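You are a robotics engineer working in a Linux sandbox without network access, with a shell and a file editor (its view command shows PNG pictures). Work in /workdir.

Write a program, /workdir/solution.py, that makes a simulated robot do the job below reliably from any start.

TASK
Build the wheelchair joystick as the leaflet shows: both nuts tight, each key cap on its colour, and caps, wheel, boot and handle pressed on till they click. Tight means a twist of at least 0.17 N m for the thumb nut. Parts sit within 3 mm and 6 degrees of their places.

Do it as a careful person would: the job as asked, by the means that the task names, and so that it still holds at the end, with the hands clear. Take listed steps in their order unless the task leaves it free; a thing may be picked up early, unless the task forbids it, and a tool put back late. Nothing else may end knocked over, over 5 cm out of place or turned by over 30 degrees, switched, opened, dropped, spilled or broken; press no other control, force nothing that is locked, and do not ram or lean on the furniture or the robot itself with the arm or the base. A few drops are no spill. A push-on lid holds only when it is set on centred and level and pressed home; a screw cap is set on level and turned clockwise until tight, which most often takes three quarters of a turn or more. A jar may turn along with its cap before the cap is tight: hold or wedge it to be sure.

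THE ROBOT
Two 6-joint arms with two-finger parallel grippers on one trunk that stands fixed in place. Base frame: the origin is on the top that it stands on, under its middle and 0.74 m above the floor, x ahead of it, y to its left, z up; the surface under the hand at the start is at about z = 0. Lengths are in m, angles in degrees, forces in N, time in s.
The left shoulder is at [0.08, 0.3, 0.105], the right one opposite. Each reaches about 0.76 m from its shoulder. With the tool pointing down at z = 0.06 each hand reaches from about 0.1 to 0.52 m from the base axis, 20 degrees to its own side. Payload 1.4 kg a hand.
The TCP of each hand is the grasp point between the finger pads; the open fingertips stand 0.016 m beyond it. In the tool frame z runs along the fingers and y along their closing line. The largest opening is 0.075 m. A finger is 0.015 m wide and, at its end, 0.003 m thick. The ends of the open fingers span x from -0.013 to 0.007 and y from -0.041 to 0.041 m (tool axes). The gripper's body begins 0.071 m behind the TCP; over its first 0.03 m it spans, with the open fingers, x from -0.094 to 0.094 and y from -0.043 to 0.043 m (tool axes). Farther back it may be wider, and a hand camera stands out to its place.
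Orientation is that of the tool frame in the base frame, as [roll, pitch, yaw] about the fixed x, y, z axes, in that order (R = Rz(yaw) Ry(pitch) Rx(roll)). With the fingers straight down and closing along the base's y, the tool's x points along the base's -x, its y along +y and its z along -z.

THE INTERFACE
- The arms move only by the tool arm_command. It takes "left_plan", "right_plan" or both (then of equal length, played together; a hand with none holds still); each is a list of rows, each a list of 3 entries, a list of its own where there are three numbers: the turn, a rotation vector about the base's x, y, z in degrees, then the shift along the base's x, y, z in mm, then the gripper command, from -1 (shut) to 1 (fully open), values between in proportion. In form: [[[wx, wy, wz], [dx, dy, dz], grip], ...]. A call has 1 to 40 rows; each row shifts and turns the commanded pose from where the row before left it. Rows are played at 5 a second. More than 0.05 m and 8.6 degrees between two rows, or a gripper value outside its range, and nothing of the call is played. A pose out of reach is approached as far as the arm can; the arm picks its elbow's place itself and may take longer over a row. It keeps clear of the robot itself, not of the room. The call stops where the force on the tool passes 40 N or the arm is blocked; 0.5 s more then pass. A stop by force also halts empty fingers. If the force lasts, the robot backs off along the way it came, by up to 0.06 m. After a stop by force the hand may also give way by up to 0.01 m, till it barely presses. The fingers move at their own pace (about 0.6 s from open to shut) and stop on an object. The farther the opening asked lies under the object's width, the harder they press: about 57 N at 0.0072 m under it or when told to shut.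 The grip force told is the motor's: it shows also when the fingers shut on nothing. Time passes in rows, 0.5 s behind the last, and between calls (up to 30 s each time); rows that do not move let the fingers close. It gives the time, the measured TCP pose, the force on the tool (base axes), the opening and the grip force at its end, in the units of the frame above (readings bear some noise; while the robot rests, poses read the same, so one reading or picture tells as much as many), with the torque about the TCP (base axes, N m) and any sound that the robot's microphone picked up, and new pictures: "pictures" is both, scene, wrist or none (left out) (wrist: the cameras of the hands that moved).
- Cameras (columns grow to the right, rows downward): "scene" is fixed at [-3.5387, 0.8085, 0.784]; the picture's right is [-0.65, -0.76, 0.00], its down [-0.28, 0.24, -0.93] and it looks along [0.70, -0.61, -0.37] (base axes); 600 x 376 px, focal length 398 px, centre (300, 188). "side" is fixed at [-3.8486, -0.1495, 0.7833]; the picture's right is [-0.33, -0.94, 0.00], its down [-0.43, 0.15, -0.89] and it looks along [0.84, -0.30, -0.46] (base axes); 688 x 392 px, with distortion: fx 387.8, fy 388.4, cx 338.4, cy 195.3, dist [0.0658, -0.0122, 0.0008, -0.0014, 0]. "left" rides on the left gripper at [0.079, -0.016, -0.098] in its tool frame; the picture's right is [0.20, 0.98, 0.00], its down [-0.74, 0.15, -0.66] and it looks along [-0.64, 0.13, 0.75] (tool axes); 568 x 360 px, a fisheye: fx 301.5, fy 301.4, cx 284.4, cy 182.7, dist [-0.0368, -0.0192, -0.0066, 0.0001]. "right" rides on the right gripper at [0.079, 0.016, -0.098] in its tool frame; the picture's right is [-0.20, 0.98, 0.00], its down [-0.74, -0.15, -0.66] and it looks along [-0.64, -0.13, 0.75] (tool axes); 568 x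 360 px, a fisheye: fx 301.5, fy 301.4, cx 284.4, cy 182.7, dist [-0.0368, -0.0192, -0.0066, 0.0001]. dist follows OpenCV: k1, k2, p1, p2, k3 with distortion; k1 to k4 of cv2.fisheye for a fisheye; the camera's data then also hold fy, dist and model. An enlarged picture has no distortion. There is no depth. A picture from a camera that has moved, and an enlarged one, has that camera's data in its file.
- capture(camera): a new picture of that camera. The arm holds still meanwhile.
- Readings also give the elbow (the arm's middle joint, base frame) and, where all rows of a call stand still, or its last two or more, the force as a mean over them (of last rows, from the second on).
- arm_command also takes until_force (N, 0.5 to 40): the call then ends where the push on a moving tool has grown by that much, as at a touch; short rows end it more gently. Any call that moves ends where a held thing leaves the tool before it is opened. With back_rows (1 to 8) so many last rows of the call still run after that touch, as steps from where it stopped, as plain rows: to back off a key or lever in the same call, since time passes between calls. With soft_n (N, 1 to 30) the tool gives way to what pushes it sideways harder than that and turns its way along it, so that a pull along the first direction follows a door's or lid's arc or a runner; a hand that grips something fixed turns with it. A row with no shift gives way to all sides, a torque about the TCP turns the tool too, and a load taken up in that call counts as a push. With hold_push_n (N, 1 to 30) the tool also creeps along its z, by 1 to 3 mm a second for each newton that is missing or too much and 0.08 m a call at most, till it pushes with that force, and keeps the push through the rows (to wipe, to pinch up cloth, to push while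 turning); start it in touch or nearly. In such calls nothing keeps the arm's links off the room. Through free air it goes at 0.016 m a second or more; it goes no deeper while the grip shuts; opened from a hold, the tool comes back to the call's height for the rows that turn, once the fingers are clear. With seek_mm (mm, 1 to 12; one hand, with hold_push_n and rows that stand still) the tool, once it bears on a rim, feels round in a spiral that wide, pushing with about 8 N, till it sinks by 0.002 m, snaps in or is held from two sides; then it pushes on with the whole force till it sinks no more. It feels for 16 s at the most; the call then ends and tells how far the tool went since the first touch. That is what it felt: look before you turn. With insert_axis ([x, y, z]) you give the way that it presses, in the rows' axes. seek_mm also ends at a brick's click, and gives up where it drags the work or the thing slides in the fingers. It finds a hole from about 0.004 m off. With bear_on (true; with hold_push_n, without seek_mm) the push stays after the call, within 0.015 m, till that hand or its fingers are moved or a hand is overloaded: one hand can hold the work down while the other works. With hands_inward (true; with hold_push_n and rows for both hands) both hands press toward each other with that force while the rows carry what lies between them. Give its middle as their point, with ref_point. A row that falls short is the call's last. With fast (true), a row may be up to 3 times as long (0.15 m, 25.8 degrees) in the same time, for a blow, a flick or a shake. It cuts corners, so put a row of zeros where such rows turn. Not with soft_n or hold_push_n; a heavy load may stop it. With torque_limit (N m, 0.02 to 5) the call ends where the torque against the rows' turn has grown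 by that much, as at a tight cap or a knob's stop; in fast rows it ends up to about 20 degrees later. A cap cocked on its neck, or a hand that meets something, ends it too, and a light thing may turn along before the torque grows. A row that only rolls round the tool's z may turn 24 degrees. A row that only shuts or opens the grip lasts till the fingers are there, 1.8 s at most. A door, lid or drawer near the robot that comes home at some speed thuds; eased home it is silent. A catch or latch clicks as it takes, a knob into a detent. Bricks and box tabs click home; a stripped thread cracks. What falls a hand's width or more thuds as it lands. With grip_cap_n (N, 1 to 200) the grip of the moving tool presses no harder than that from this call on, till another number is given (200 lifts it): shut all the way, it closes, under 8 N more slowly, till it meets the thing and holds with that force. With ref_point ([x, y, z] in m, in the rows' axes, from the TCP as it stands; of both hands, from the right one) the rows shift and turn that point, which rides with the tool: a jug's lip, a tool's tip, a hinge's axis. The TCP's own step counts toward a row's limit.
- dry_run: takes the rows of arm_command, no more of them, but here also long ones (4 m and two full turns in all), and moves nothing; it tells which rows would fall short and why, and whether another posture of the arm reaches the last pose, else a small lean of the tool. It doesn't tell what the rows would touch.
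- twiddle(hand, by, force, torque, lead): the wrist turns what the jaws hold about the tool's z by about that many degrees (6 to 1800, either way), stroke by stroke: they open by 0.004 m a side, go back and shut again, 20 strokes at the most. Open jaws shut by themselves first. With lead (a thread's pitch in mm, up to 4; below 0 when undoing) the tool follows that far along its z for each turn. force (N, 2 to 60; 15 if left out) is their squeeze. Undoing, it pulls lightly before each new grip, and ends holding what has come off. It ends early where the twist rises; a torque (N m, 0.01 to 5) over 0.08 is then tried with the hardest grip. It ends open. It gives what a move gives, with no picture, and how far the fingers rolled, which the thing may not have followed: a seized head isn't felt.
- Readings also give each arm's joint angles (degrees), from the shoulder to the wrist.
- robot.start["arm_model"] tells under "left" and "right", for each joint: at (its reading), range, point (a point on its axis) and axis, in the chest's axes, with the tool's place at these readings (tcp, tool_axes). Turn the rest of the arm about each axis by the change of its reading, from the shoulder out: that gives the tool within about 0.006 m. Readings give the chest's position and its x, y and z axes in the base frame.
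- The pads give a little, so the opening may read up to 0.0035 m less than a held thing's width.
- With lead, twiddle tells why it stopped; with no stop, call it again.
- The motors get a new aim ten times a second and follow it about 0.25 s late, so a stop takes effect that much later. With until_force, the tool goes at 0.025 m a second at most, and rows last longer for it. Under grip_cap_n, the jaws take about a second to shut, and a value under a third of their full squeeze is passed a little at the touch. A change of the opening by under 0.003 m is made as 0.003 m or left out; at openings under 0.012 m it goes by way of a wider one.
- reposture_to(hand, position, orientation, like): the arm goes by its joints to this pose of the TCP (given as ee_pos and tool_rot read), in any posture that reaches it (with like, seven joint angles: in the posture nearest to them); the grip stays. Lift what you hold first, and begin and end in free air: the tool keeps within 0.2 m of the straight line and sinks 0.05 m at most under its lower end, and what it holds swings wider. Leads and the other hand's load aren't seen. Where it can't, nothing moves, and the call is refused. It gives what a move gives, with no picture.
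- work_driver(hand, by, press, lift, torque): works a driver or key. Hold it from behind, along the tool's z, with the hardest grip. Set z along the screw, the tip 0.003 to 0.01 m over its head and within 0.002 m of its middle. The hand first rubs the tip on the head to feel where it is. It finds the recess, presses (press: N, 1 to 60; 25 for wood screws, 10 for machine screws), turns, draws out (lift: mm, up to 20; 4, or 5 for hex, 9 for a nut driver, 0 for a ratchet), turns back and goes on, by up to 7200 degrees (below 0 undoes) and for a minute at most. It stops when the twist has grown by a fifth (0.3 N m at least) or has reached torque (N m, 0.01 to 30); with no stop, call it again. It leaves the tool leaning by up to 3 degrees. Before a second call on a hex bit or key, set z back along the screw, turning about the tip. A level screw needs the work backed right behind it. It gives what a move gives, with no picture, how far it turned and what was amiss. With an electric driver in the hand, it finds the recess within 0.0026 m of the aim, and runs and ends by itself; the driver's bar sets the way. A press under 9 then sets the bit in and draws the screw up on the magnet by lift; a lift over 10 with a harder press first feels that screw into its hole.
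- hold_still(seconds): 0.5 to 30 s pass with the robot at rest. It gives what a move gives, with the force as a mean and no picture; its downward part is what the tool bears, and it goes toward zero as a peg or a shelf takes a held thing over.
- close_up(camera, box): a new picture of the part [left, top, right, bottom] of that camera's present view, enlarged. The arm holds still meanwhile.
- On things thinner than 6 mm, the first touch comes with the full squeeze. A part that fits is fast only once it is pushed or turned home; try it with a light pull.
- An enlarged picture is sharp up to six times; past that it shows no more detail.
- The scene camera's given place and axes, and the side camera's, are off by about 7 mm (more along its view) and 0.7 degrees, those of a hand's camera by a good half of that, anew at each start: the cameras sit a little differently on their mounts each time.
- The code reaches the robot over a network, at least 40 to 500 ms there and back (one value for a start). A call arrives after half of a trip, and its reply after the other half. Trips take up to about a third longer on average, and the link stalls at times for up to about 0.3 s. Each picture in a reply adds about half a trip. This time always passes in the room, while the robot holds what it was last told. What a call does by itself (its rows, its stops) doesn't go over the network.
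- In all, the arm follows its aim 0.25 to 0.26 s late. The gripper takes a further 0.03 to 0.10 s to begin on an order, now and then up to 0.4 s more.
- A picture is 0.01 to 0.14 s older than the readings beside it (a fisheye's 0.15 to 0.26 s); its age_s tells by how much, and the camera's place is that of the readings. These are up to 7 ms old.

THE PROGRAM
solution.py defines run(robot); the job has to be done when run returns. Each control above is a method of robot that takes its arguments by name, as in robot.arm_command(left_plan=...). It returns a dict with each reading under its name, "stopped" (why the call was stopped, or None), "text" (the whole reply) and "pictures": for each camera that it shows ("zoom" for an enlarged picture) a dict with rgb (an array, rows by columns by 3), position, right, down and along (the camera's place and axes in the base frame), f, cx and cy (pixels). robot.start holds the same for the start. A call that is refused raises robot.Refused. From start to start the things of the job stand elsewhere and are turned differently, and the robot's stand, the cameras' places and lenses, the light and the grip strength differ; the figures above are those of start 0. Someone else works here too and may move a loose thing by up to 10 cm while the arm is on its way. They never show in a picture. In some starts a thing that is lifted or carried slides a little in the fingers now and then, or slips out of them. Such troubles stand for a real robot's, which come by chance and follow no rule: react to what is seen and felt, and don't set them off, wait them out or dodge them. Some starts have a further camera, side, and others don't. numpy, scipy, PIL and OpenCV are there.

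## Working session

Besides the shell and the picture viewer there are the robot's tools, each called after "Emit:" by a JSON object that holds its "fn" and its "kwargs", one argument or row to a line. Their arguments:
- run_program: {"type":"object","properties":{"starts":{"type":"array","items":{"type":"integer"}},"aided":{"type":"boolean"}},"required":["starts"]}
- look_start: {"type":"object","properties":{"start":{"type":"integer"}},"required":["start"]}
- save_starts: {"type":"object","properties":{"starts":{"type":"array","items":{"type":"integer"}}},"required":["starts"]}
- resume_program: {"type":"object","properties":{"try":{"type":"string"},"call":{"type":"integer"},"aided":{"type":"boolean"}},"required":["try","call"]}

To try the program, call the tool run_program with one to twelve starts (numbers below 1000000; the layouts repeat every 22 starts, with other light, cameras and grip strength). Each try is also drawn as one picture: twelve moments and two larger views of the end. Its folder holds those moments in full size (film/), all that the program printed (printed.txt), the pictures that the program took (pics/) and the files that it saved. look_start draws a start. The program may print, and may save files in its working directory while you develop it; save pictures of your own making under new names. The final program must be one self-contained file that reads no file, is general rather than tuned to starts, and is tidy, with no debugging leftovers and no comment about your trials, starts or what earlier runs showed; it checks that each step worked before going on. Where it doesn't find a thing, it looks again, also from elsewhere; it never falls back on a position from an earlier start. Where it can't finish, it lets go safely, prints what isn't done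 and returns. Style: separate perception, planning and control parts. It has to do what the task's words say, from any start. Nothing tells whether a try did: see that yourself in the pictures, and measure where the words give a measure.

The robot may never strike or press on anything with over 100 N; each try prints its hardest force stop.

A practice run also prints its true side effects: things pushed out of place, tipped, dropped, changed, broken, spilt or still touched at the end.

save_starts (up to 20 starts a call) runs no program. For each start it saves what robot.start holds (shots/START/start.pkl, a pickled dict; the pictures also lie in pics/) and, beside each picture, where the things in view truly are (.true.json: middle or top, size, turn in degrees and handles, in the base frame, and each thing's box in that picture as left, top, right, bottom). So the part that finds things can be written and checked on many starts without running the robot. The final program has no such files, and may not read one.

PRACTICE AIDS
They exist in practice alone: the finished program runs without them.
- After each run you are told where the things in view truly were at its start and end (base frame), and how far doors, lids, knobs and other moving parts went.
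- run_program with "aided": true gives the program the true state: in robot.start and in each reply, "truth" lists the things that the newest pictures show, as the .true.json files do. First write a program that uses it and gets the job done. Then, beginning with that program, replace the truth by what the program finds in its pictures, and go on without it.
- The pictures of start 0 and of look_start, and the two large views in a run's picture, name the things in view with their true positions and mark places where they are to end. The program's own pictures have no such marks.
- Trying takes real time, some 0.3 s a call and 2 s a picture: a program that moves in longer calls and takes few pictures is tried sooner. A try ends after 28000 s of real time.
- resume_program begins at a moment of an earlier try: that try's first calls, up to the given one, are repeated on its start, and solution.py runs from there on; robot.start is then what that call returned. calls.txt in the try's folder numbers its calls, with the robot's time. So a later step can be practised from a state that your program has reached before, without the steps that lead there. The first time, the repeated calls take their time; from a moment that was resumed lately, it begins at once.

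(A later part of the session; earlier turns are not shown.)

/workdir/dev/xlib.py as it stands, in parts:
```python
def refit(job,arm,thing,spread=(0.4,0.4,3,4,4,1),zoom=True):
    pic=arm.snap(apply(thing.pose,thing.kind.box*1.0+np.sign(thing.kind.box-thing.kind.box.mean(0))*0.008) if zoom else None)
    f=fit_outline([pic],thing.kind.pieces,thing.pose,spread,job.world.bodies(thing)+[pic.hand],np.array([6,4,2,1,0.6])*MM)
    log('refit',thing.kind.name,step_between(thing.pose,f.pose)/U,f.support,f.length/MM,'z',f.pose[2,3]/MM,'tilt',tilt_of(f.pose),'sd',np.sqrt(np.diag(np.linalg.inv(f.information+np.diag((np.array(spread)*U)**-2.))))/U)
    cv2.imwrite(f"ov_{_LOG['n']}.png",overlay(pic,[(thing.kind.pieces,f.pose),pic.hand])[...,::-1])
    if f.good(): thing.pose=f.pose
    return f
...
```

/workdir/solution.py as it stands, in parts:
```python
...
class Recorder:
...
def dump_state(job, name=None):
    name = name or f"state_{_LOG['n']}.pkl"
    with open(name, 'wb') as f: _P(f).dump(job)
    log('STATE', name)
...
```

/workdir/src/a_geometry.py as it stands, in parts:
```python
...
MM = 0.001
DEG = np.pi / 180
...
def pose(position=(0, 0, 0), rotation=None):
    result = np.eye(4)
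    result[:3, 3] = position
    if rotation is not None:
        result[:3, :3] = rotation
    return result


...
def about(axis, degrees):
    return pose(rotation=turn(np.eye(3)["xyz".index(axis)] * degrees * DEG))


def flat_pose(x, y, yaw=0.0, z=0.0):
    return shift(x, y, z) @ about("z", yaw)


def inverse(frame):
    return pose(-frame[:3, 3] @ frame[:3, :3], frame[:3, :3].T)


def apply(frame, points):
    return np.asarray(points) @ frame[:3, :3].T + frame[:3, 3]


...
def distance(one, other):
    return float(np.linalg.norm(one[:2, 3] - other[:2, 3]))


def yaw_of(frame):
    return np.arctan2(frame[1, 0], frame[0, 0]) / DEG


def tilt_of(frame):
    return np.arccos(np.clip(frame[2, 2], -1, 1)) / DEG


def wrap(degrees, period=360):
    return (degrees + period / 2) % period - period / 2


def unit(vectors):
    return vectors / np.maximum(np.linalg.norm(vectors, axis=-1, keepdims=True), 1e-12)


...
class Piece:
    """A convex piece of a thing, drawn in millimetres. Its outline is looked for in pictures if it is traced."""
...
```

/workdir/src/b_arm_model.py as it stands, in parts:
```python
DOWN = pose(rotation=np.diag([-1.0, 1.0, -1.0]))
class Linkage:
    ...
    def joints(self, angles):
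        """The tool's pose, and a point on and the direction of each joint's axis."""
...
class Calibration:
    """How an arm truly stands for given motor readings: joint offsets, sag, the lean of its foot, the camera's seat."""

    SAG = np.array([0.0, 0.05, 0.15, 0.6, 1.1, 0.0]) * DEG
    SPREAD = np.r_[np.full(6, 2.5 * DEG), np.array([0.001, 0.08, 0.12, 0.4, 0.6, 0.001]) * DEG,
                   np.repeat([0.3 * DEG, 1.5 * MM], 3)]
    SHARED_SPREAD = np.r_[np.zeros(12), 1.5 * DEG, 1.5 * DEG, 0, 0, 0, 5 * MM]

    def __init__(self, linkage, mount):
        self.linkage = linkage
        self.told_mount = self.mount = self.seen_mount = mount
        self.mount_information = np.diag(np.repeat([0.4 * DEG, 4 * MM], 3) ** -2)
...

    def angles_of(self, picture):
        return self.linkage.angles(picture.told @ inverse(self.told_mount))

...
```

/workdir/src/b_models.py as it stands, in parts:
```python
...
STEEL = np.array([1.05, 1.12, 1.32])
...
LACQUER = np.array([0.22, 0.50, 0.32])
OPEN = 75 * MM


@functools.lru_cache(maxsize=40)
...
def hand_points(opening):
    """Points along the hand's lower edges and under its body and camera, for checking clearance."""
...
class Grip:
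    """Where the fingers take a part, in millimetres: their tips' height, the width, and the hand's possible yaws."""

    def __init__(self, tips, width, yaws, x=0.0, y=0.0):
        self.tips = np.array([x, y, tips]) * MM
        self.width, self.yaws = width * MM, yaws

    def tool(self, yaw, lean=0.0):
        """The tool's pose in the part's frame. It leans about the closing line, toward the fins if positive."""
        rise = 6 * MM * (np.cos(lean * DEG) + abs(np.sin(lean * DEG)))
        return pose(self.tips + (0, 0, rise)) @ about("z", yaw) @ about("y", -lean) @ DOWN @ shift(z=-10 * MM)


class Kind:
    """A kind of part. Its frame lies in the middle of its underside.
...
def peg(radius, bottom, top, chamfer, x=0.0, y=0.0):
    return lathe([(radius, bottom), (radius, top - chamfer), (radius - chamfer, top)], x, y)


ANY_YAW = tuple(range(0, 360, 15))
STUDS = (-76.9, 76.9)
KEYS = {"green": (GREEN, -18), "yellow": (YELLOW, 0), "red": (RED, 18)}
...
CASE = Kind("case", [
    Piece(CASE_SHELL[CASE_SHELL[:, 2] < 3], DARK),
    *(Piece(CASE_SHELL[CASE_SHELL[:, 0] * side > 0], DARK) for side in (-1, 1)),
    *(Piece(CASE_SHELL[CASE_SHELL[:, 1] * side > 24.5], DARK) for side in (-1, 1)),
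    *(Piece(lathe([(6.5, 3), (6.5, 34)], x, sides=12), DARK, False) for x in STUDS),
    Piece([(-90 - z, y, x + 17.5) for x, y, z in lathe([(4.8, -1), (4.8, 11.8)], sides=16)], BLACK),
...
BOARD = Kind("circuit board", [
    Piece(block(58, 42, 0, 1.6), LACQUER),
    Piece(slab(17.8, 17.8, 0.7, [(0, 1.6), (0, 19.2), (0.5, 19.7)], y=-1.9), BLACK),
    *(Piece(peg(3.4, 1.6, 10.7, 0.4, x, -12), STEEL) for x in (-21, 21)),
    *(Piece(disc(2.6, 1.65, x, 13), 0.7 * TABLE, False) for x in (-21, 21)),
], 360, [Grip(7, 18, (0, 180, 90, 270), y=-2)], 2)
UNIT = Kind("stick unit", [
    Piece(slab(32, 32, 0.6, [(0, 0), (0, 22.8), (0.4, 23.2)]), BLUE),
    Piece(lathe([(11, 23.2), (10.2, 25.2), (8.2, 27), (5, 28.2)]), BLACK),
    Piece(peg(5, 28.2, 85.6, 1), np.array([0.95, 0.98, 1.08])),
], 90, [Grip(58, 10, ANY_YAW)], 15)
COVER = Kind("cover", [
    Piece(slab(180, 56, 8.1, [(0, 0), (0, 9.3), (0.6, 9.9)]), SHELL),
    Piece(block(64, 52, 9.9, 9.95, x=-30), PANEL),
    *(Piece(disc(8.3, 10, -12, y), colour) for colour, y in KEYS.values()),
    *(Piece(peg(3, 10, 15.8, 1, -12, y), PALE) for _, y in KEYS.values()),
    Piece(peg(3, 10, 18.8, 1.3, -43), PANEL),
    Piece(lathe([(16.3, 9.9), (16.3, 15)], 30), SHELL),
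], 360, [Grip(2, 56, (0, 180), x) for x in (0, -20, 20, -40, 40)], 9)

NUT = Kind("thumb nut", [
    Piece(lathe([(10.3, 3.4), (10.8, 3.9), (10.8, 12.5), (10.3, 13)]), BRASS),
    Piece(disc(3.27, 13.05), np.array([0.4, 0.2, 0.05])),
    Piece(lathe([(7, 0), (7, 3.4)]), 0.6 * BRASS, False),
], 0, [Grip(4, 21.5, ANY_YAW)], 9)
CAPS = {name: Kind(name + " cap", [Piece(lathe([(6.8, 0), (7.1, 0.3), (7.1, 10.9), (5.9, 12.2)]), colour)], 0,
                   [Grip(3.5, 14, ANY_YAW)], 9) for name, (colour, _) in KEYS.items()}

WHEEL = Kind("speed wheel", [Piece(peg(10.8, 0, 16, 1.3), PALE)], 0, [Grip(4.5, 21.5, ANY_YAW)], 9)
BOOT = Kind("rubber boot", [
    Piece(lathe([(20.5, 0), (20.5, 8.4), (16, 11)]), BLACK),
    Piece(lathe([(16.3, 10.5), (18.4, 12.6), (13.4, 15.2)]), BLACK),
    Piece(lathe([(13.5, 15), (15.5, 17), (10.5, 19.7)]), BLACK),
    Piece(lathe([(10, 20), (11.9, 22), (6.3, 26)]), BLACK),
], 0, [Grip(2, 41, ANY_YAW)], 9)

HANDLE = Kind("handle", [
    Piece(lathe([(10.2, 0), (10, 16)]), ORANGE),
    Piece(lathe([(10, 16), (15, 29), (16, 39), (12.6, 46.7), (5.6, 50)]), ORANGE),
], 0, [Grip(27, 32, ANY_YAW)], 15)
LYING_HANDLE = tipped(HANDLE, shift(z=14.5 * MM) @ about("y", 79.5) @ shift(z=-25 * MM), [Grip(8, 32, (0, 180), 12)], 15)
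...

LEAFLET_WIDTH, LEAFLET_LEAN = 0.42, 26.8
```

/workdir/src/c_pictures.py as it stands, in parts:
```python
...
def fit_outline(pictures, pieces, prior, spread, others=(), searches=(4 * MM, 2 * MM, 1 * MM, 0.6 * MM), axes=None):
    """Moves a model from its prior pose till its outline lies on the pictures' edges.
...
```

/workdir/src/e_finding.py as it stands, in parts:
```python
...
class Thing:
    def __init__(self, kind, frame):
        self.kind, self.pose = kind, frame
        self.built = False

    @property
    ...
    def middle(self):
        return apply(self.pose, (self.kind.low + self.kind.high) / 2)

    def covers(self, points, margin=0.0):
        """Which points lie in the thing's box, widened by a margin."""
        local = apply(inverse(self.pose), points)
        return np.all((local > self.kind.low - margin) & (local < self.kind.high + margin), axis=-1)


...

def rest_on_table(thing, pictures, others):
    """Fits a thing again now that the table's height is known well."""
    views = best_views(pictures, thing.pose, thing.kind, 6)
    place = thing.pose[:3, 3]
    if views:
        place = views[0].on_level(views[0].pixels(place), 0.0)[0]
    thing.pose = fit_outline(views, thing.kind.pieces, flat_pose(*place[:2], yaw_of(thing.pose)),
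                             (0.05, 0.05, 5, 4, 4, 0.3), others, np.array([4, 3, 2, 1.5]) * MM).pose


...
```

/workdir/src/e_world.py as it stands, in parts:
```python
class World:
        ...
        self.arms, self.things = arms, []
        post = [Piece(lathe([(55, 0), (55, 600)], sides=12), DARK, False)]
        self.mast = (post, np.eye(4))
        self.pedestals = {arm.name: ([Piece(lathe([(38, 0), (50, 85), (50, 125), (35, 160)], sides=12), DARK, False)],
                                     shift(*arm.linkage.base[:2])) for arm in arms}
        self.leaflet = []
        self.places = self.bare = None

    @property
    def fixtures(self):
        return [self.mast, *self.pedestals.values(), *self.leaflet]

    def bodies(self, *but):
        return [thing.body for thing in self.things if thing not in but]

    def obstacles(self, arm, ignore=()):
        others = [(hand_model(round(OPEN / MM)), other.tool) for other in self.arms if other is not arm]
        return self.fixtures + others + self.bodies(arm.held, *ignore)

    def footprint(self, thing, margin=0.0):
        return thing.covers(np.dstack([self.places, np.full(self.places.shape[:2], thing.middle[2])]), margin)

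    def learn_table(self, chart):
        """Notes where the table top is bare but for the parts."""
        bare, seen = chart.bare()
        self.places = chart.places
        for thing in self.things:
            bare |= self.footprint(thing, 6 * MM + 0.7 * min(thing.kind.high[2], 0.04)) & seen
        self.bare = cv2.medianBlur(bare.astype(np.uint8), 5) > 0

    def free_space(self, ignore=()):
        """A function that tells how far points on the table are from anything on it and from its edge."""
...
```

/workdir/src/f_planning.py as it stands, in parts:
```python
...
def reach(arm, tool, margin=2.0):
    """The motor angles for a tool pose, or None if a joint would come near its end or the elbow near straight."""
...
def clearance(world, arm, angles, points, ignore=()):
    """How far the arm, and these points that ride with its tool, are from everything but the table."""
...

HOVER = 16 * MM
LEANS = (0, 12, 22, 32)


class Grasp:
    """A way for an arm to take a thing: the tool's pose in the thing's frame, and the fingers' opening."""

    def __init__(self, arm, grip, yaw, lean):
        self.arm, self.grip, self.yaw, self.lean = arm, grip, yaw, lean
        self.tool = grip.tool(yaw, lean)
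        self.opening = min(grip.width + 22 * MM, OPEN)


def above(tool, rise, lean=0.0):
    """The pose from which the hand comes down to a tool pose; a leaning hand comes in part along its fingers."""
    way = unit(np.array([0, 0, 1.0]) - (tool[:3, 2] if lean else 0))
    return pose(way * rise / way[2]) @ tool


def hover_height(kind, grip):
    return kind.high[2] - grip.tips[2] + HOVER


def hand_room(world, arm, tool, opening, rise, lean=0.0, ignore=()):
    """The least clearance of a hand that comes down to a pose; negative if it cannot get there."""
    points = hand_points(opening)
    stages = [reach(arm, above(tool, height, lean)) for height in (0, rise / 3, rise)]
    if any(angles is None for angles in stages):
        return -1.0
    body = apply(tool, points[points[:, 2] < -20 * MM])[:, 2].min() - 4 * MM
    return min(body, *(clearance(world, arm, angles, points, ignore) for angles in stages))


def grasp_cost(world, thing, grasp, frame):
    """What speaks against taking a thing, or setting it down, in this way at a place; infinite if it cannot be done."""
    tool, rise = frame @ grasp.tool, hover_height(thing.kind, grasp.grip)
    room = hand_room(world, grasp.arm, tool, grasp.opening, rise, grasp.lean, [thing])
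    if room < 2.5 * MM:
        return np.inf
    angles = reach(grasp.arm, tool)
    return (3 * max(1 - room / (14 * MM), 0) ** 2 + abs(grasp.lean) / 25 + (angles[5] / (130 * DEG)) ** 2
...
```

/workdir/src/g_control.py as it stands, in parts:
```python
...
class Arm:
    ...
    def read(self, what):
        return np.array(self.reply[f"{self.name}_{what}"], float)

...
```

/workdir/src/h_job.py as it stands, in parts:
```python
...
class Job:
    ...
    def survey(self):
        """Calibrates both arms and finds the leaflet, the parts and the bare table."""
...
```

```bash
cd /workdir && cp -r src src_bak3 && python3 - <<'E'
import re
def sub(f,a,b,n=1):
    s=open(f).read(); assert s.count(a)>=1,(f,a); open(f,'w').write(s.replace(a,b) if n==0 else s.replace(a,b,n))
# geometry
sub('src/a_geometry.py','''def tilt_of(frame):''','''def levelled(frame):
    return flat_pose(*frame[:2, 3], yaw_of(frame), frame[2, 3])


def tilt_of(frame):''')
# arm model
sub('src/b_arm_model.py','''    def angles_of(self, picture):''','''    def pushing(self, angles, push):
        """The motor angles to aim for so that the tool stays where it is and presses straight down with a force."""
        tool, points, axes = self.linkage.joints(angles)
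        return angles - push * np.cross(axes, tool[:3, 3] - points)[:, 2] * (self.GIVE + self.SAG + self.values[6:12])

    def angles_of(self, picture):''')
sub('src/b_arm_model.py','''    SAG = np.array''','''    GIVE = 1 / np.array([80.0, 80.0, 80.0, 10.0, 10.0, 10.0])
    SAG = np.array''')
# models
sub('src/b_models.py','''    """Where the fingers take a part, in millimetres: their tips' height, the width, and the hand's possible yaws."""

    def __init__(self, tips, width, yaws, x=0.0, y=0.0):
        self.tips = np.array([x, y, tips]) * MM
        self.width, self.yaws = width * MM, yaws
''','''    """Where the fingers take a part, in millimetres: their tips' height, the width, and the hand's possible yaws."""

    def __init__(self, tips, width, yaws, x=0.0, y=0.0, force=FULL_GRIP):
        self.tips = np.array([x, y, tips]) * MM
        self.width, self.yaws, self.force = width * MM, yaws, force
''')
sub('src/b_models.py','OPEN = 75 * MM\n','OPEN = 75 * MM\nFULL_GRIP = 200\n')
sub('src/b_models.py','[Grip(2, 41, ANY_YAW)]','[Grip(3.5, 41, ANY_YAW, force=10)]')
sub('src/b_models.py','[Grip(3.5, 14, ANY_YAW)]','[Grip(4, 14, ANY_YAW)]')
sub('src/b_models.py','[Grip(2, 56, (0, 180), x)','[Grip(2.5, 56, (0, 180), x)')
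sub('src/b_models.py','''LEAFLET_WIDTH,''','''RESTING = {kind: [kind] for kind in (CASE, BOARD, UNIT, COVER, NUT, WHEEL, BOOT, *CAPS.values())}
RESTING[HANDLE] = [LYING_HANDLE, HANDLE]


class Step:
    """A step of the leaflet: a part, the part that bears it, its seat there, and how it is made fast.

    heights, in millimetres over the seat: where the part is clear of all, where its fit begins, and where it rests.
    The hand takes the given yaw in the host's frame. A spigot is a pin, in the seat's frame, that the part goes over.
    """

    def __init__(self, kind, host, seat, heights, fastening=None, yaw=0, spigot=None):
        self.kind, self.host, self.fastening, self.yaw, self.spigot = kind, host, fastening, yaw, spigot
        self.seat = pose(np.array(seat) * MM)
        self.clear, self.mouth, self.rest = np.array(heights) * MM


def stick_over(seat):
    return UNIT, [Piece(peg(5, 36 - seat, 55.6 - seat, 1), UNIT.pieces[-1].colour)]


STEPS = [
    Step(BOARD, CASE, (-31, 0, 8), (47, 7, 0)),
    Step(UNIT, CASE, (30, 0, 4), (51, 8, 0)),
    Step(COVER, CASE, (0, 0, 34), (56, 21, 0)),
    *(Step(NUT, COVER, (x, 0, 9.9), (14, 11, 5.5), "screw", spigot=(CASE, [Piece(peg(3, 0, 11.1, 0.8), STEEL)]))
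      for x in STUDS),
    *(Step(CAPS[name], COVER, (-12, y, 9.9), (13, 6, 1), "press", 90) for name, (_, y) in KEYS.items()),
    Step(WHEEL, COVER, (-43, 0, 9.9), (16, 9, 1.5), "press"),
    Step(BOOT, COVER, (30, 0, 9.9), (46, 22, 5), "press", spigot=stick_over(9.9)),
    Step(HANDLE, COVER, (30, 0, 37), (19, 19, 2), "press", spigot=stick_over(37)),
]

LEAFLET_WIDTH,''')
# things and world
sub('src/e_finding.py','''        self.built = False
''','''        self.built = self.lost = False
''')
sub('src/e_finding.py','''def rest_on_table(''','''def refit(picture, kind, frame, others, spread=None):
    """Fits a part that stands level within some millimetres of a pose. A small part's size tells little of its height."""
    spread = spread or (0.3, 0.3, 3, 4, 4, 1.0 if kind.long else 0.3)
    return fit_outline([picture], kind.pieces, frame, spread, [*others, picture.hand], np.array([6, 4, 2, 1, 0.6]) * MM)


def refit_in_hand(picture, kind, hold, others, spread):
    """Fits a held part; the spread is along the tool's axes, and the fit's pose is in the tool's frame."""
    fit = fit_outline([picture], kind.pieces, picture.tool @ hold, spread, [*others, picture.hand],
                      np.array([max(spread[3:]) + 1.5, 2, 1, 0.6]) * MM, picture.tool)
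    fit.pose = inverse(picture.tool) @ fit.pose
    return fit


def merged(things):
    """One kind made of several things as they stand, in the frame of the first."""
    pieces = [Piece(apply(inverse(things[0].pose) @ thing.pose, piece.points) / MM, piece.colour, piece.traced)
              for thing in things for piece in thing.kind.pieces]
    return Kind("joystick", pieces, 360, [], 43 if any(thing.kind is COVER for thing in things) else 15)


def rest_on_table(''')
sub('src/e_world.py','''    def obstacles(self''','''    @property
    def built(self):
        return sorted((thing for thing in self.things if thing.built), key=lambda thing: thing.kind is not CASE)

    def part(self, kind):
        return next(thing for thing in self.things if thing.kind.upright is kind)

    def move(self, thing, frame):
        """Notes a thing's new pose; what is built moves as one."""
        change = frame @ inverse(thing.pose)
        for moved in self.built if thing.built else [thing]:
            moved.pose = change @ moved.pose

    def obstacles(self''')
E
cat > src/f_planning2.py <<'E'
def around(arm, bearing, radius, yaw=0.0):
    """A level pose on the table round an arm's base, turned by a yaw from pointing straight away from it."""
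    return flat_pose(*arm.linkage.base[:2], bearing) @ flat_pose(radius, 0, yaw)


def polar(arm, frame):
    """A pose's bearing and radius round an arm's base, and its yaw from pointing straight away from it."""
    x, y = frame[:2, 3] - arm.linkage.base[:2]
    bearing = np.arctan2(y, x) / DEG
    return bearing, np.hypot(x, y), wrap(yaw_of(frame) - bearing)


def seating_yaws(step):
    """The hand's yaws in a part's frame with which it can be seated."""
    return [yaw for yaw in step.kind.grips[0].yaws if not step.kind.period or (yaw - step.yaw) % step.kind.period == 0]


def bench_allows(world, arm, frame):
    """Whether the arm can do every step with the case at this place."""
    _, radius, yaw = polar(arm, frame)
    if not 0.255 < radius < 0.325 or abs(yaw) > 27:
        return False
    works = [(x * MM, 0.064, roll) for x in STUDS for roll in (-95, -45, 0, 45, 95)] + [(0.03, 0.155, 0)]
    for x, height, roll in works:
        angles = reach(arm, levelled(frame) @ flat_pose(x, 0, roll, height - frame[2, 3]) @ DOWN)
        if angles is None or clearance(world, arm, angles, hand_points(0.04), world.things) < 12 * MM:
            return False
    return True


def room_round(room_at, kind, frame):
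    return room_at(apply(frame, kind.skin[::2])).min()


def benches(world, arm, ignore):
    """Places at which to build, each with the room round it and what speaks against it, the best first."""
    room_at, rated = world.free_space(ignore), []
    for bearing, radius, yaw in itertools.product(range(-75, 80, 3), (0.27, 0.29, 0.31), (0, -10, 10, -20, 20)):
        frame = around(arm, bearing, radius, yaw)
        room = room_round(room_at, CASE, frame)
        if room > 0:
            cost = 6 * max(1 - room / (65 * MM), 0) ** 2 + (yaw / 25) ** 2 + max(bearing - 20, 0) / 60
            rated.append((cost + abs(radius - 0.29) * 8, room, frame))
    return sorted(rated, key=lambda entry: entry[0])


def spots(world, arm, thing, kind, keep_off=None):
    """Free places from which the arm can take a part well, each with what speaks against it, the best first.

    keep_off is a thing that the part is to stay away from.
    """
    room_at, rated = world.free_space([thing]), []
    for bearing, radius in itertools.product(range(-84, 100, 4), np.arange(0.22, 0.41, 0.02)):
        place = around(arm, bearing, radius)
        if room_at(place[:3, 3]) < 25 * MM or (keep_off and near(keep_off, place[:3, 3], kind.high[0] + 45 * MM)):
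            continue
        for yaw in range(-180, 180, 20):
            frame = place @ about("z", yaw)
            room = room_round(room_at, kind, frame)
            if room > (13 if kind.long else 16) * MM:
                cost = 4 * max(1 - room / (55 * MM), 0) ** 2 + ((radius - 0.3) / 0.09) ** 2
                cost += 0.7 * distance(frame, thing.pose) + ((yaw / 70) ** 2 if kind.period == 360 else 0)
                rated.append((cost, frame))
    return sorted(rated, key=lambda entry: entry[0])


def near(thing, point, margin):
    return bool(thing.covers((*point[:2], thing.middle[2]), margin))


def best_place(world, thing, kind, grasp, places, allows=None):
    """Of the rated places, the best at which a thing in this grasp can be set down as the given kind, with its cost."""
    best, tried = (np.inf, None), 0
    for cost, frame in places:
        if cost >= best[0] or tried > 25:
            break
        angles = reach(grasp.arm, frame @ grasp.tool, 5.0)
        if angles is not None and cost + (angles[5] / (130 * DEG)) ** 2 < best[0]:
            tried += 1
            total = cost + grasp_cost(world, thing, kind, grasp, frame)
            if total < best[0] and (allows is None or allows(frame)):
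                best = total, frame
    return best


def transfers(world, thing, kind, places, allows=None):
    """Ways to take a thing with either arm and set it down as the given kind: grasp, grasp as set down, and place."""
    leans = LEANS if kind is thing.kind else RIGHTING_LEANS
    for lean_set in (leans[:1], leans[1:]) if kind is thing.kind else (leans,):
        options = []
        for cost, grasp in grasps_for(world, thing, world.arms, lean_set)[:40]:
            if len(options) >= 4:
                break
            setting = grasp if kind is thing.kind else grasp.righted(thing.kind)
            total, frame = best_place(world, thing, kind, setting, places, allows)
            if frame is not None:
                options.append((cost + total, grasp, setting, frame))
        yield from (option[1:] for option in sorted(options, key=lambda option: option[0]))


def blocker_of(world, thing):
    """A loose neighbour without which a thing could be taken."""
    for other in sorted(world.things, key=lambda other: distance(other.pose, thing.pose)):
        if other is not thing and not other.built and distance(other.pose, thing.pose) < 0.2:
            if grasps_for(world, thing, world.arms, ignore=[other]):
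                return other
    return None


E
python3 - <<'E'
def sub(f,a,b,n=1):
    s=open(f).read(); assert s.count(a)>=1,(f,a); open(f,'w').write(s.replace(a,b,n))
f='/workdir/src/f_planning.py'
s=open(f).read(); i=s.index('HOVER = 16 * MM')
s=s[:i]+'''HOVER = 16 * MM
LEANS = (0, 12, 22, 32, 40, -15, -28, -38)
RIGHTING_LEANS = (33, -33, 26, -26)


class Grasp:
    """A way for an arm to take a thing: the tool's pose in the thing's frame, and the fingers' opening."""

    def __init__(self, arm, kind, grip, yaw, lean, spare=22 * MM):
        self.arm, self.grip, self.yaw, self.lean = arm, grip, yaw, lean
        self.tool = grip.tool(yaw, lean)
        self.opening = min(grip.width + spare, OPEN)
        self.rise = kind.high[2] - grip.tips[2] + HOVER

    def righted(self, kind):
        """The same grasp of a lying part, in the frame of the part as it stands."""
        result = copy.copy(self)
        result.tool = inverse(kind.rest) @ self.tool
        return result


def above(tool, rise, lean=0.0):
    """The pose from which the hand comes down to a tool pose; a leaning hand comes in part along its fingers."""
    way = unit(np.array([0, 0, 1.0]) - (tool[:3, 2] if lean else 0))
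    return pose(way * rise / way[2]) @ tool


def hand_room(world, grasp, tool, ignore):
    """The least clearance of a hand that comes down to a pose; negative if it cannot get there."""
    heights = (0, grasp.rise / 3, grasp.rise, grasp.rise + 8 * MM)
    stages = [reach(grasp.arm, above(tool, height, grasp.lean)) for height in heights]
    if any(angles is None for angles in stages):
        return -1.0
    points = hand_points(grasp.opening)
    room = apply(tool, points[points[:, 2] < -20 * MM])[:, 2].min() - 2 * MM
    for angles in stages[:3]:
        if room > 0:
            room = min(room, clearance(world, grasp.arm, angles, points, ignore))
    return room


def grasp_cost(world, thing, kind, grasp, frame, ignore=()):
    """What speaks against taking a thing, or setting it down, in this way at a place; infinite if it cannot be done."""
    tool = frame @ grasp.tool
    room = hand_room(world, grasp, tool, [thing, *ignore])
    if room < 2.5 * MM:
        return np.inf
    angles = reach(grasp.arm, tool)
    stretch = max(1 - (angles[2] - grasp.arm.linkage.crank) / (35 * DEG), 0)
    return 3 * max(1 - room / (14 * MM), 0) ** 2 + abs(grasp.lean) / 25 + (angles[5] / (130 * DEG)) ** 2 + 2 * stretch


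def grasps_for(world, thing, arms, leans=LEANS, yaws=None, ignore=()):
    """The possible grasps of a thing where it stands, each with its cost, the best first."""
    rated, kind = [], thing.kind
    for arm, (rank, grip), lean in itertools.product(arms, enumerate(kind.grips), leans):
        for yaw in yaws or grip.yaws:
            for spare, penalty in ((22 * MM, 0), (12 * MM, 0.7)):
                grasp = Grasp(arm, kind, grip, yaw, lean, spare)
                cost = grasp_cost(world, thing, kind, grasp, thing.pose, ignore)
                rated.append((cost + penalty + 0.3 * rank, grasp))
                if cost < 1 + abs(lean) / 25:
                    break
    return sorted((entry for entry in rated if entry[0] < np.inf), key=lambda entry: entry[0])


'''
open(f,'w').write(s)
E
sed -i 's/def grasp_cost(world, thing, kind, grasp/def grasp_cost(world, thing, grasp/; s/grasp_cost(world, thing, kind, grasp/grasp_cost(world, thing, grasp/' src/f_planning.py src/f_planning2.py
sed -i 's/def best_place(world, thing, kind, grasp/def best_place(world, thing, grasp/; s/best_place(world, thing, kind, setting/best_place(world, thing, setting/; s/can be set down as the given kind, with its cost/can be set down, with its cost/' src/f_planning2.py
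cat > dev/x_survey.py <<'E'
def run(robot):
    job=Job(Recorder(robot)); job.survey(); dump_state(job)
E
python3 build.py dev/x_survey.py; ls src
```

```text
a_geometry.py
b_arm_model.py
b_models.py
c_pictures.py
d_calibration.py
e_finding.py
e_world.py
f_planning.py
f_planning2.py
g_control.py
h_job.py
```

Emit:
{"fn": "run_program", "kwargs": {
  "starts": [1,2,3,4,6,12,14,15,16,18],
  "aided": true
}}

```text
start 1: the program ran to its end; ended at 162 s after 89 calls; force stops 0; side effects: none; picture: runs/027_start1/film.png
truly, at the start (base frame, m): joystick case middle [0.259, -0.133, 0.028], turned 10.0 degrees; stick unit middle [0.327, -0.038, 0.043], turned 76.0 degrees; circuit board middle [0.121, 0.031, 0.01], turned 59.0 degrees; joystick cover middle [0.291, 0.203, 0.01], turned 178.0 degrees; thumb nut middle [0.264, 0.093, 0.007], turned 131.0 degrees; thumb nut middle [0.382, -0.442, 0.007], turned 5.0 degrees; key cap middle [0.437, -0.317, 0.006], turned -53.0 degrees; key cap middle [0.353, 0.04, 0.006], turned 94.0 degrees; speed wheel middle [0.409, -0.112, 0.008], turned 61.0 degrees; stick handle middle [0.393, -0.028, 0.014], turned -179.0 degrees; calculator middle [0.64, 0.4, 0.01], turned -98.0 degrees; joystick leaflet middle [0.599, 0.025, 0.133], turned -94.0 degrees; ruler middle [0.66, -0.47, 0.002], turned -82.0 degrees
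truly, at the end (base frame, m): joystick case middle [0.259, -0.133, 0.028], turned 10.0 degrees; stick unit middle [0.327, -0.038, 0.043], turned 76.0 degrees; circuit board middle [0.121, 0.031, 0.01], turned 59.0 degrees; joystick cover middle [0.291, 0.203, 0.01], turned 178.0 degrees; thumb nut middle [0.264, 0.093, 0.007], turned 131.0 degrees; thumb nut middle [0.382, -0.442, 0.007], turned 5.0 degrees; key cap middle [0.437, -0.317, 0.006], turned -53.0 degrees; key cap middle [0.217, -0.011, 0.006], turned -45.0 degrees; key cap middle [0.353, 0.04, 0.006], turned 94.0 degrees; speed wheel middle [0.409, -0.112, 0.008], turned 61.0 degrees; rubber boot middle [0.102, -0.156, 0.013], turned 143.0 degrees; stick handle middle [0.393, -0.028, 0.014], turned -179.0 degrees; target ball middle [0.233, 0.792, 0.035], turned -90.0 degrees

start 2: the program ran to its end; ended at 162 s after 90 calls; force stops 0; side effects: none; picture: runs/027_start2/film.png
truly, at the start (base frame, m): joystick case middle [0.193, -0.2, 0.028], turned 72.0 degrees; stick unit middle [0.239, 0.143, 0.043], turned 21.0 degrees; circuit board middle [0.058, -0.117, 0.01], turned -137.0 degrees; joystick cover middle [0.25, -0.04, 0.01], turned -44.0 degrees; thumb nut middle [0.398, -0.272, 0.007], turned -173.0 degrees; thumb nut middle [0.315, -0.457, 0.007], turned -131.0 degrees; key cap middle [0.557, -0.36, 0.006], turned -164.0 degrees; key cap middle [0.409, -0.172, 0.006], turned 176.0 degrees; key cap middle [0.365, -0.144, 0.006], turned 96.0 degrees; speed wheel middle [0.316, -0.342, 0.008], turned -131.0 degrees; rubber boot middle [0.32, -0.256, 0.013], turned -92.0 degrees; stick handle middle [0.52, -0.294, 0.014], turned -152.0 degrees; calculator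 middle [0.24, 0.382, 0.01], turned -53.0 degrees; joystick leaflet middle [0.533, -0.003, 0.133], turned -45.0 degrees
truly, at the end (base frame, m): joystick case middle [0.193, -0.2, 0.028], turned 72.0 degrees; stick unit middle [0.239, 0.143, 0.043], turned 21.0 degrees; circuit board middle [0.058, -0.117, 0.01], turned -137.0 degrees; joystick cover middle [0.25, -0.04, 0.01], turned -44.0 degrees; thumb nut middle [0.398, -0.272, 0.007], turned -173.0 degrees; thumb nut middle [0.315, -0.457, 0.007], turned -131.0 degrees; key cap middle [0.409, -0.172, 0.006], turned 176.0 degrees; key cap middle [0.365, -0.144, 0.006], turned 96.0 degrees; speed wheel middle [0.316, -0.342, 0.008], turned -131.0 degrees; rubber boot middle [0.32, -0.256, 0.013], turned -92.0 degrees; stick handle middle [0.52, -0.294, 0.014], turned -152.0 degrees; calculator middle [0.24, 0.382, 0.01], turned -53.0 degrees

start 3: the program ran to its end; ended at 184 s after 89 calls; force stops 0; side effects: none; picture: runs/027_start3/film.png
truly, at the start (base frame, m): joystick case middle [0.171, -0.207, 0.028], turned -89.0 degrees; stick unit middle [0.354, -0.334, 0.043], turned -40.0 degrees; circuit board middle [0.28, -0.164, 0.01], turned 127.0 degrees; joystick cover middle [0.37, 0.092, 0.01], turned -101.0 degrees; thumb nut middle [0.312, -0.075, 0.007], turned -149.0 degrees; thumb nut middle [0.377, -0.391, 0.007], turned -2.0 degrees; key cap middle [0.379, -0.24, 0.006], turned 95.0 degrees; key cap middle [0.256, -0.259, 0.006], turned -75.0 degrees; speed wheel middle [0.355, -0.134, 0.008], turned 124.0 degrees; rubber boot middle [0.391, -0.072, 0.013], turned -137.0 degrees; joystick leaflet middle [0.563, -0.101, 0.133], turned -90.0 degrees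; calculator middle [0.64, 0.3, 0.01], turned -98.0 degrees; ruler middle [0.66, -0.57, 0.002], turned -82.0 degrees; target ball middle [0.233, 0.692, 0.035], turned -90.0 degrees
truly, at the end (base frame, m): joystick case middle [0.171, -0.207, 0.028], turned -89.0 degrees; stick unit middle [0.354, -0.334, 0.043], turned -40.0 degrees; circuit board middle [0.28, -0.164, 0.01], turned 127.0 degrees; joystick cover middle [0.37, 0.092, 0.01], turned -101.0 degrees; thumb nut middle [0.312, -0.075, 0.007], turned -149.0 degrees; thumb nut middle [0.377, -0.391, 0.007], turned -2.0 degrees; key cap middle [0.379, -0.24, 0.006], turned 95.0 degrees; key cap middle [0.256, -0.259, 0.006], turned -75.0 degrees; key cap middle [0.155, -0.384, 0.006], turned -8.0 degrees; speed wheel middle [0.355, -0.134, 0.008], turned 124.0 degrees; rubber boot middle [0.391, -0.072, 0.013], turned -137.0 degrees; stick handle middle [0.124, -0.461, 0.014], turned -95.0 degrees; target ball middle [0.233, 0.692, 0.035], turned -90.0 degrees; target ball middle [0.157, 0.736, 0.035], turned -90.0 degrees; target ball middle [0.233, 0.78, 0.035], turned -90.0 degrees; ball holder middle [0.195, 0.78, 0.006], turned -90.0 degrees

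start 4: the program ran to its end; ended at 155 s after 89 calls; force stops 0; side effects: none; picture: runs/027_start4/film.png
truly, at the start (base frame, m): joystick case middle [0.258, -0.181, 0.028], turned 91.0 degrees; stick unit middle [0.178, -0.142, 0.043], turned -56.0 degrees; circuit board middle [0.279, -0.02, 0.01], turned 92.0 degrees; joystick cover middle [0.401, 0.015, 0.01], turned 116.0 degrees; thumb nut middle [0.246, -0.617, 0.007], turned -23.0 degrees; thumb nut middle [0.409, -0.207, 0.007], turned -67.0 degrees; key cap middle [0.442, -0.432, 0.006], turned -169.0 degrees; key cap middle [0.341, -0.216, 0.006], turned 44.0 degrees; key cap middle [0.214, -0.479, 0.006], turned -132.0 degrees; speed wheel middle [0.427, -0.387, 0.008], turned -72.0 degrees; rubber boot middle [0.369, -0.297, 0.013], turned 28.0 degrees; stick handle middle [0.135, -0.403, 0.014], turned 13.0 degrees; joystick leaflet middle [0.584, -0.163, 0.133], turned -88.0 degrees; calculator middle [0.64, 0.2, 0.01], turned -98.0 degrees; target ball middle [0.233, 0.592, 0.035], turned -90.0 degrees; cone holder middle [0.355, 0.69, 0.011], turned -90.0 degrees
truly, at the end (base frame, m): joystick case middle [0.258, -0.181, 0.028], turned 91.0 degrees; stick unit middle [0.178, -0.142, 0.043], turned -56.0 degrees; circuit board middle [0.279, -0.02, 0.01], turned 92.0 degrees; joystick cover middle [0.401, 0.015, 0.01], turned 116.0 degrees; thumb nut middle [0.246, -0.617, 0.007], turned -23.0 degrees; thumb nut middle [0.409, -0.207, 0.007], turned -67.0 degrees; key cap middle [0.442, -0.432, 0.006], turned -169.0 degrees; key cap middle [0.341, -0.216, 0.006], turned 44.0 degrees; key cap middle [0.214, -0.479, 0.006], turned -132.0 degrees; speed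 wheel middle [0.427, -0.387, 0.008], turned -72.0 degrees; rubber boot middle [0.369, -0.297, 0.013], turned 28.0 degrees; stick handle middle [0.135, -0.403, 0.014], turned 13.0 degrees; target ball middle [0.233, 0.592, 0.035], turned -90.0 degrees; target ball middle [0.157, 0.636, 0.035], turned -90.0 degrees; ball holder middle [0.195, 0.68, 0.006], turned -90.0 degrees; cone holder middle [0.355, 0.69, 0.011], turned -90.0 degrees

start 6: the program ran to its end; ended at 178 s after 87 calls; force stops 0; side effects: none; picture: runs/027_start6/film.png
truly, at the start (base frame, m): joystick case middle [0.373, -0.135, 0.028], turned 44.0 degrees; stick unit middle [0.347, -0.048, 0.043], turned -36.0 degrees; joystick cover middle [0.152, 0.062, 0.01], turned -50.0 degrees; thumb nut middle [0.61, -0.164, 0.007], turned 178.0 degrees; thumb nut middle [0.528, -0.459, 0.007], turned -142.0 degrees; key cap middle [0.484, -0.318, 0.006], turned 90.0 degrees; key cap middle [0.26, -0.439, 0.006], turned 114.0 degrees; speed wheel middle [0.37, -0.368, 0.008], turned -106.0 degrees; rubber boot middle [0.261, -0.248, 0.013], turned 24.0 degrees; stick handle middle [0.441, -0.163, 0.014], turned 128.0 degrees; calculator middle [0.24, 0.382, 0.01], turned -53.0 degrees; joystick leaflet middle [0.486, 0.078, 0.133], turned -45.0 degrees
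truly, at the end (base frame, m): joystick case middle [0.373, -0.135, 0.028], turned 44.0 degrees; stick unit middle [0.347, -0.048, 0.043], turned -36.0 degrees; circuit board middle [0.098, -0.081, 0.01], turned -46.0 degrees; joystick cover middle [0.152, 0.062, 0.01], turned -50.0 degrees; thumb nut middle [0.61, -0.164, 0.007], turned 178.0 degrees; thumb nut middle [0.528, -0.459, 0.007], turned -142.0 degrees; key cap middle [0.484, -0.318, 0.006], turned 90.0 degrees; key cap middle [0.1, -0.168, 0.006], turned -91.0 degrees; key cap middle [0.26, -0.439, 0.006], turned 114.0 degrees; speed wheel middle [0.37, -0.368, 0.008], turned -106.0 degrees; rubber boot middle [0.261, -0.248, 0.013], turned 24.0 degrees; stick handle middle [0.441, -0.163, 0.014], turned 128.0 degrees; calculator middle [0.24, 0.382, 0.01], turned -53.0 degrees; joystick leaflet middle [0.486, 0.078, 0.133], turned -45.0 degrees

start 12: the program ran to its end; ended at 171 s after 101 calls; force stops 0; side effects: none; picture: runs/027_start12/film.png
truly, at the start (base frame, m): joystick case middle [0.128, 0.15, 0.028], turned 7.0 degrees; stick unit middle [0.151, 0.307, 0.043], turned -30.0 degrees; circuit board middle [0.307, 0.199, 0.01], turned 2.0 degrees; joystick cover middle [0.313, 0.408, 0.01], turned -27.0 degrees; thumb nut middle [0.316, 0.259, 0.007], turned 132.0 degrees; thumb nut middle [0.166, -0.059, 0.007], turned -116.0 degrees; key cap middle [0.267, 0.105, 0.006], turned 133.0 degrees; key cap middle [0.376, 0.272, 0.006], turned 165.0 degrees; key cap middle [0.318, -0.1, 0.006], turned -69.0 degrees; speed wheel middle [0.418, -0.113, 0.008], turned 35.0 degrees; rubber boot middle [0.419, 0.207, 0.013], turned 147.0 degrees; stick handle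 middle [0.245, -0.19, 0.014], turned -169.0 degrees; joystick leaflet middle [0.603, 0.16, 0.133], turned -79.0 degrees; ruler middle [0.66, -0.27, 0.002], turned -82.0 degrees; calculator middle [0.64, 0.6, 0.01], turned -98.0 degrees
truly, at the end (base frame, m): joystick case middle [0.128, 0.15, 0.028], turned 7.0 degrees; stick unit middle [0.151, 0.307, 0.043], turned -30.0 degrees; circuit board middle [0.307, 0.199, 0.01], turned 2.0 degrees; joystick cover middle [0.313, 0.408, 0.01], turned -27.0 degrees; thumb nut middle [0.316, 0.259, 0.007], turned 132.0 degrees; thumb nut middle [0.166, -0.059, 0.007], turned -116.0 degrees; key cap middle [0.267, 0.105, 0.006], turned 133.0 degrees; key cap middle [0.318, -0.1, 0.006], turned -69.0 degrees; speed wheel middle [0.418, -0.113, 0.008], turned 35.0 degrees; rubber boot middle [0.419, 0.207, 0.013], turned 147.0 degrees; stick handle middle [0.245, -0.19, 0.014], turned -169.0 degrees

start 14: the program ran to its end; ended at 141 s after 91 calls; force stops 0; side effects: none; picture: runs/027_start14/film.png
truly, at the start (base frame, m): joystick case middle [0.302, -0.042, 0.028], turned 179.0 degrees; stick unit middle [0.26, 0.292, 0.043], turned 178.0 degrees; circuit board middle [0.105, 0.116, 0.01], turned 115.0 degrees; joystick cover middle [0.389, 0.201, 0.01], turned 104.0 degrees; thumb nut middle [0.134, -0.076, 0.007], turned 63.0 degrees; thumb nut middle [0.138, -0.032, 0.007], turned -96.0 degrees; key cap middle [0.216, -0.166, 0.006], turned 150.0 degrees; key cap middle [0.311, 0.037, 0.006], turned -136.0 degrees; key cap middle [0.316, -0.19, 0.006], turned 72.0 degrees; speed wheel middle [0.281, -0.232, 0.008], turned -132.0 degrees; rubber boot middle [0.368,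 -0.164, 0.013], turned -38.0 degrees; stick handle middle [0.326, -0.325, 0.014], turned 177.0 degrees; joystick leaflet middle [0.591, 0.12, 0.133], turned -93.0 degrees; ruler middle [0.66, -0.37, 0.002], turned -82.0 degrees; calculator middle [0.64, 0.5, 0.01], turned -98.0 degrees
truly, at the end (base frame, m): joystick case middle [0.302, -0.042, 0.028], turned 179.0 degrees; stick unit middle [0.26, 0.292, 0.043], turned 178.0 degrees; circuit board middle [0.105, 0.116, 0.01], turned 115.0 degrees; joystick cover middle [0.389, 0.201, 0.01], turned 104.0 degrees; thumb nut middle [0.134, -0.076, 0.007], turned 63.0 degrees; thumb nut middle [0.138, -0.032, 0.007], turned -96.0 degrees; key cap middle [0.216, -0.166, 0.006], turned 150.0 degrees; key cap middle [0.311, 0.037, 0.006], turned -136.0 degrees; key cap middle [0.316, -0.19, 0.006], turned 72.0 degrees; speed wheel middle [0.281, -0.232, 0.008], turned -132.0 degrees; rubber boot middle [0.368, -0.164, 0.013], turned -38.0 degrees; stick handle middle [0.326, -0.325, 0.014], turned 177.0 degrees

start 15: the program ran to its end; ended at 154 s after 96 calls; force stops 0; side effects: none; picture: runs/027_start15/film.png
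truly, at the start (base frame, m): joystick case middle [0.233, -0.001, 0.028], turned 160.0 degrees; stick unit middle [0.262, -0.116, 0.043], turned 14.0 degrees; circuit board middle [0.115, 0.173, 0.01], turned -125.0 degrees; joystick cover middle [0.333, 0.341, 0.01], turned 83.0 degrees; thumb nut middle [0.239, -0.295, 0.007], turned -11.0 degrees; key cap middle [0.393, -0.05, 0.006], turned 144.0 degrees; key cap middle [0.248, 0.16, 0.006], turned 177.0 degrees; rubber boot middle [0.308, 0.14, 0.013], turned -127.0 degrees; stick handle middle [0.399, -0.197, 0.014], turned -167.0 degrees; joystick leaflet middle [0.552, 0.144, 0.133], turned -86.0 degrees; ruler middle [0.66, -0.37, 0.002], turned -82.0 degrees; calculator middle [0.64, 0.5, 0.01], turned -98.0 degrees
truly, at the end (base frame, m): joystick case middle [0.233, -0.001, 0.028], turned 160.0 degrees; stick unit middle [0.262, -0.116, 0.043], turned 14.0 degrees; circuit board middle [0.115, 0.173, 0.01], turned -125.0 degrees; joystick cover middle [0.333, 0.341, 0.01], turned 83.0 degrees; thumb nut middle [0.143, -0.128, 0.007], turned 39.0 degrees; thumb nut middle [0.239, -0.295, 0.007], turned -11.0 degrees; key cap middle [0.393, -0.05, 0.006], turned 144.0 degrees; key cap middle [0.212, -0.132, 0.006], turned -140.0 degrees; key cap middle [0.248, 0.16, 0.006], turned 177.0 degrees; speed wheel middle [0.078, -0.081, 0.008], turned 177.0 degrees; rubber boot middle [0.308, 0.14, 0.013], turned -127.0 degrees; stick handle middle [0.399, -0.197, 0.014], turned -167.0 degrees; joystick leaflet middle [0.552, 0.144, 0.133], turned -86.0 degrees

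start 16: the program ran to its end; ended at 160 s after 89 calls; force stops 0; side effects: none; picture: runs/027_start16/film.png
truly, at the start (base frame, m): joystick case middle [0.087, -0.136, 0.028], turned 180.0 degrees; stick unit middle [0.377, -0.146, 0.043], turned -164.0 degrees; circuit board middle [0.149, -0.008, 0.01], turned -64.0 degrees; joystick cover middle [0.245, -0.13, 0.01], turned 104.0 degrees; thumb nut middle [0.22, -0.561, 0.007], turned 173.0 degrees; key cap middle [0.28, -0.277, 0.006], turned -26.0 degrees; key cap middle [0.284, -0.46, 0.006], turned -67.0 degrees; key cap middle [0.327, -0.111, 0.006], turned 176.0 degrees; speed wheel middle [0.261, -0.416, 0.008], turned 135.0 degrees; rubber boot middle [0.223, -0.292, 0.013], turned 51.0 degrees; joystick leaflet middle [0.55, -0.214, 0.133], turned -78.0 degrees; calculator middle [0.59, 0.25, 0.01], turned -98.0 degrees; ruler middle [0.61, -0.62, 0.002], turned -82.0 degrees; target ball middle [0.183, 0.642, 0.035], turned -90.0 degrees
truly, at the end (base frame, m): joystick case middle [0.087, -0.136, 0.028], turned 180.0 degrees; stick unit middle [0.377, -0.146, 0.043], turned -164.0 degrees; circuit board middle [0.149, -0.008, 0.01], turned -64.0 degrees; joystick cover middle [0.245, -0.13, 0.01], turned 104.0 degrees; thumb nut middle [0.22, -0.561, 0.007], turned 173.0 degrees; thumb nut middle [0.148, -0.454, 0.007], turned 96.0 degrees; key cap middle [0.28, -0.277, 0.006], turned -26.0 degrees; key cap middle [0.284, -0.46, 0.006], turned -67.0 degrees; key cap middle [0.327, -0.111, 0.006], turned 176.0 degrees; speed wheel middle [0.261, -0.416, 0.008], turned 135.0 degrees; rubber boot middle [0.223, -0.292, 0.013], turned 51.0 degrees; stick handle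 middle [0.152, -0.222, 0.014], turned -60.0 degrees; target ball middle [0.183, 0.642, 0.035], turned -90.0 degrees; target ball middle [0.107, 0.686, 0.035], turned -90.0 degrees; joystick leaflet middle [0.55, -0.214, 0.133], turned -78.0 degrees; target ball middle [0.183, 0.73, 0.035], turned -90.0 degrees

start 18: the program ran to its end; ended at 164 s after 102 calls; force stops 1, the hardest at 40 N; side effects: none; picture: runs/027_start18/film.png
truly, at the start (base frame, m): joystick case middle [0.238, 0.188, 0.028], turned 0.0 degrees; stick unit middle [0.366, 0.153, 0.043], turned 60.0 degrees; circuit board middle [0.244, 0.299, 0.01], turned 117.0 degrees; joystick cover middle [0.261, 0.515, 0.01], turned -101.0 degrees; thumb nut middle [0.388, 0.038, 0.007], turned -43.0 degrees; thumb nut middle [0.255, -0.132, 0.007], turned -9.0 degrees; key cap middle [0.169, -0.162, 0.006], turned -134.0 degrees; key cap middle [0.319, 0.062, 0.006], turned -128.0 degrees; key cap middle [0.367, -0.065, 0.006], turned 82.0 degrees; speed wheel middle [0.345, 0.018, 0.008], turned 179.0 degrees; rubber boot middle [0.432, -0.16, 0.013], turned -43.0 degrees; stick handle middle [0.075, -0.069, 0.014], turned 26.0 degrees; joystick leaflet middle [0.56, 0.125, 0.133], turned -91.0 degrees; ruler middle [0.66, -0.27, 0.002], turned -82.0 degrees; calculator middle [0.64, 0.6, 0.01], turned -98.0 degrees
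truly, at the end (base frame, m): joystick case middle [0.238, 0.188, 0.028], turned 0.0 degrees; stick unit middle [0.366, 0.153, 0.043], turned 60.0 degrees; circuit board middle [0.244, 0.299, 0.01], turned 117.0 degrees; joystick cover middle [0.261, 0.515, 0.01], turned -101.0 degrees; thumb nut middle [0.388, 0.038, 0.007], turned -43.0 degrees; thumb nut middle [0.255, -0.132, 0.007], turned -9.0 degrees; key cap middle [0.169, -0.162, 0.006], turned -134.0 degrees; key cap middle [0.319, 0.062, 0.006], turned -128.0 degrees; key cap middle [0.367, -0.065, 0.006], turned 82.0 degrees; speed wheel middle [0.345, 0.018, 0.008], turned 179.0 degrees; rubber boot middle [0.432, -0.16, 0.013], turned -43.0 degrees; stick handle middle [0.075, -0.069, 0.014], turned 26.0 degrees
```

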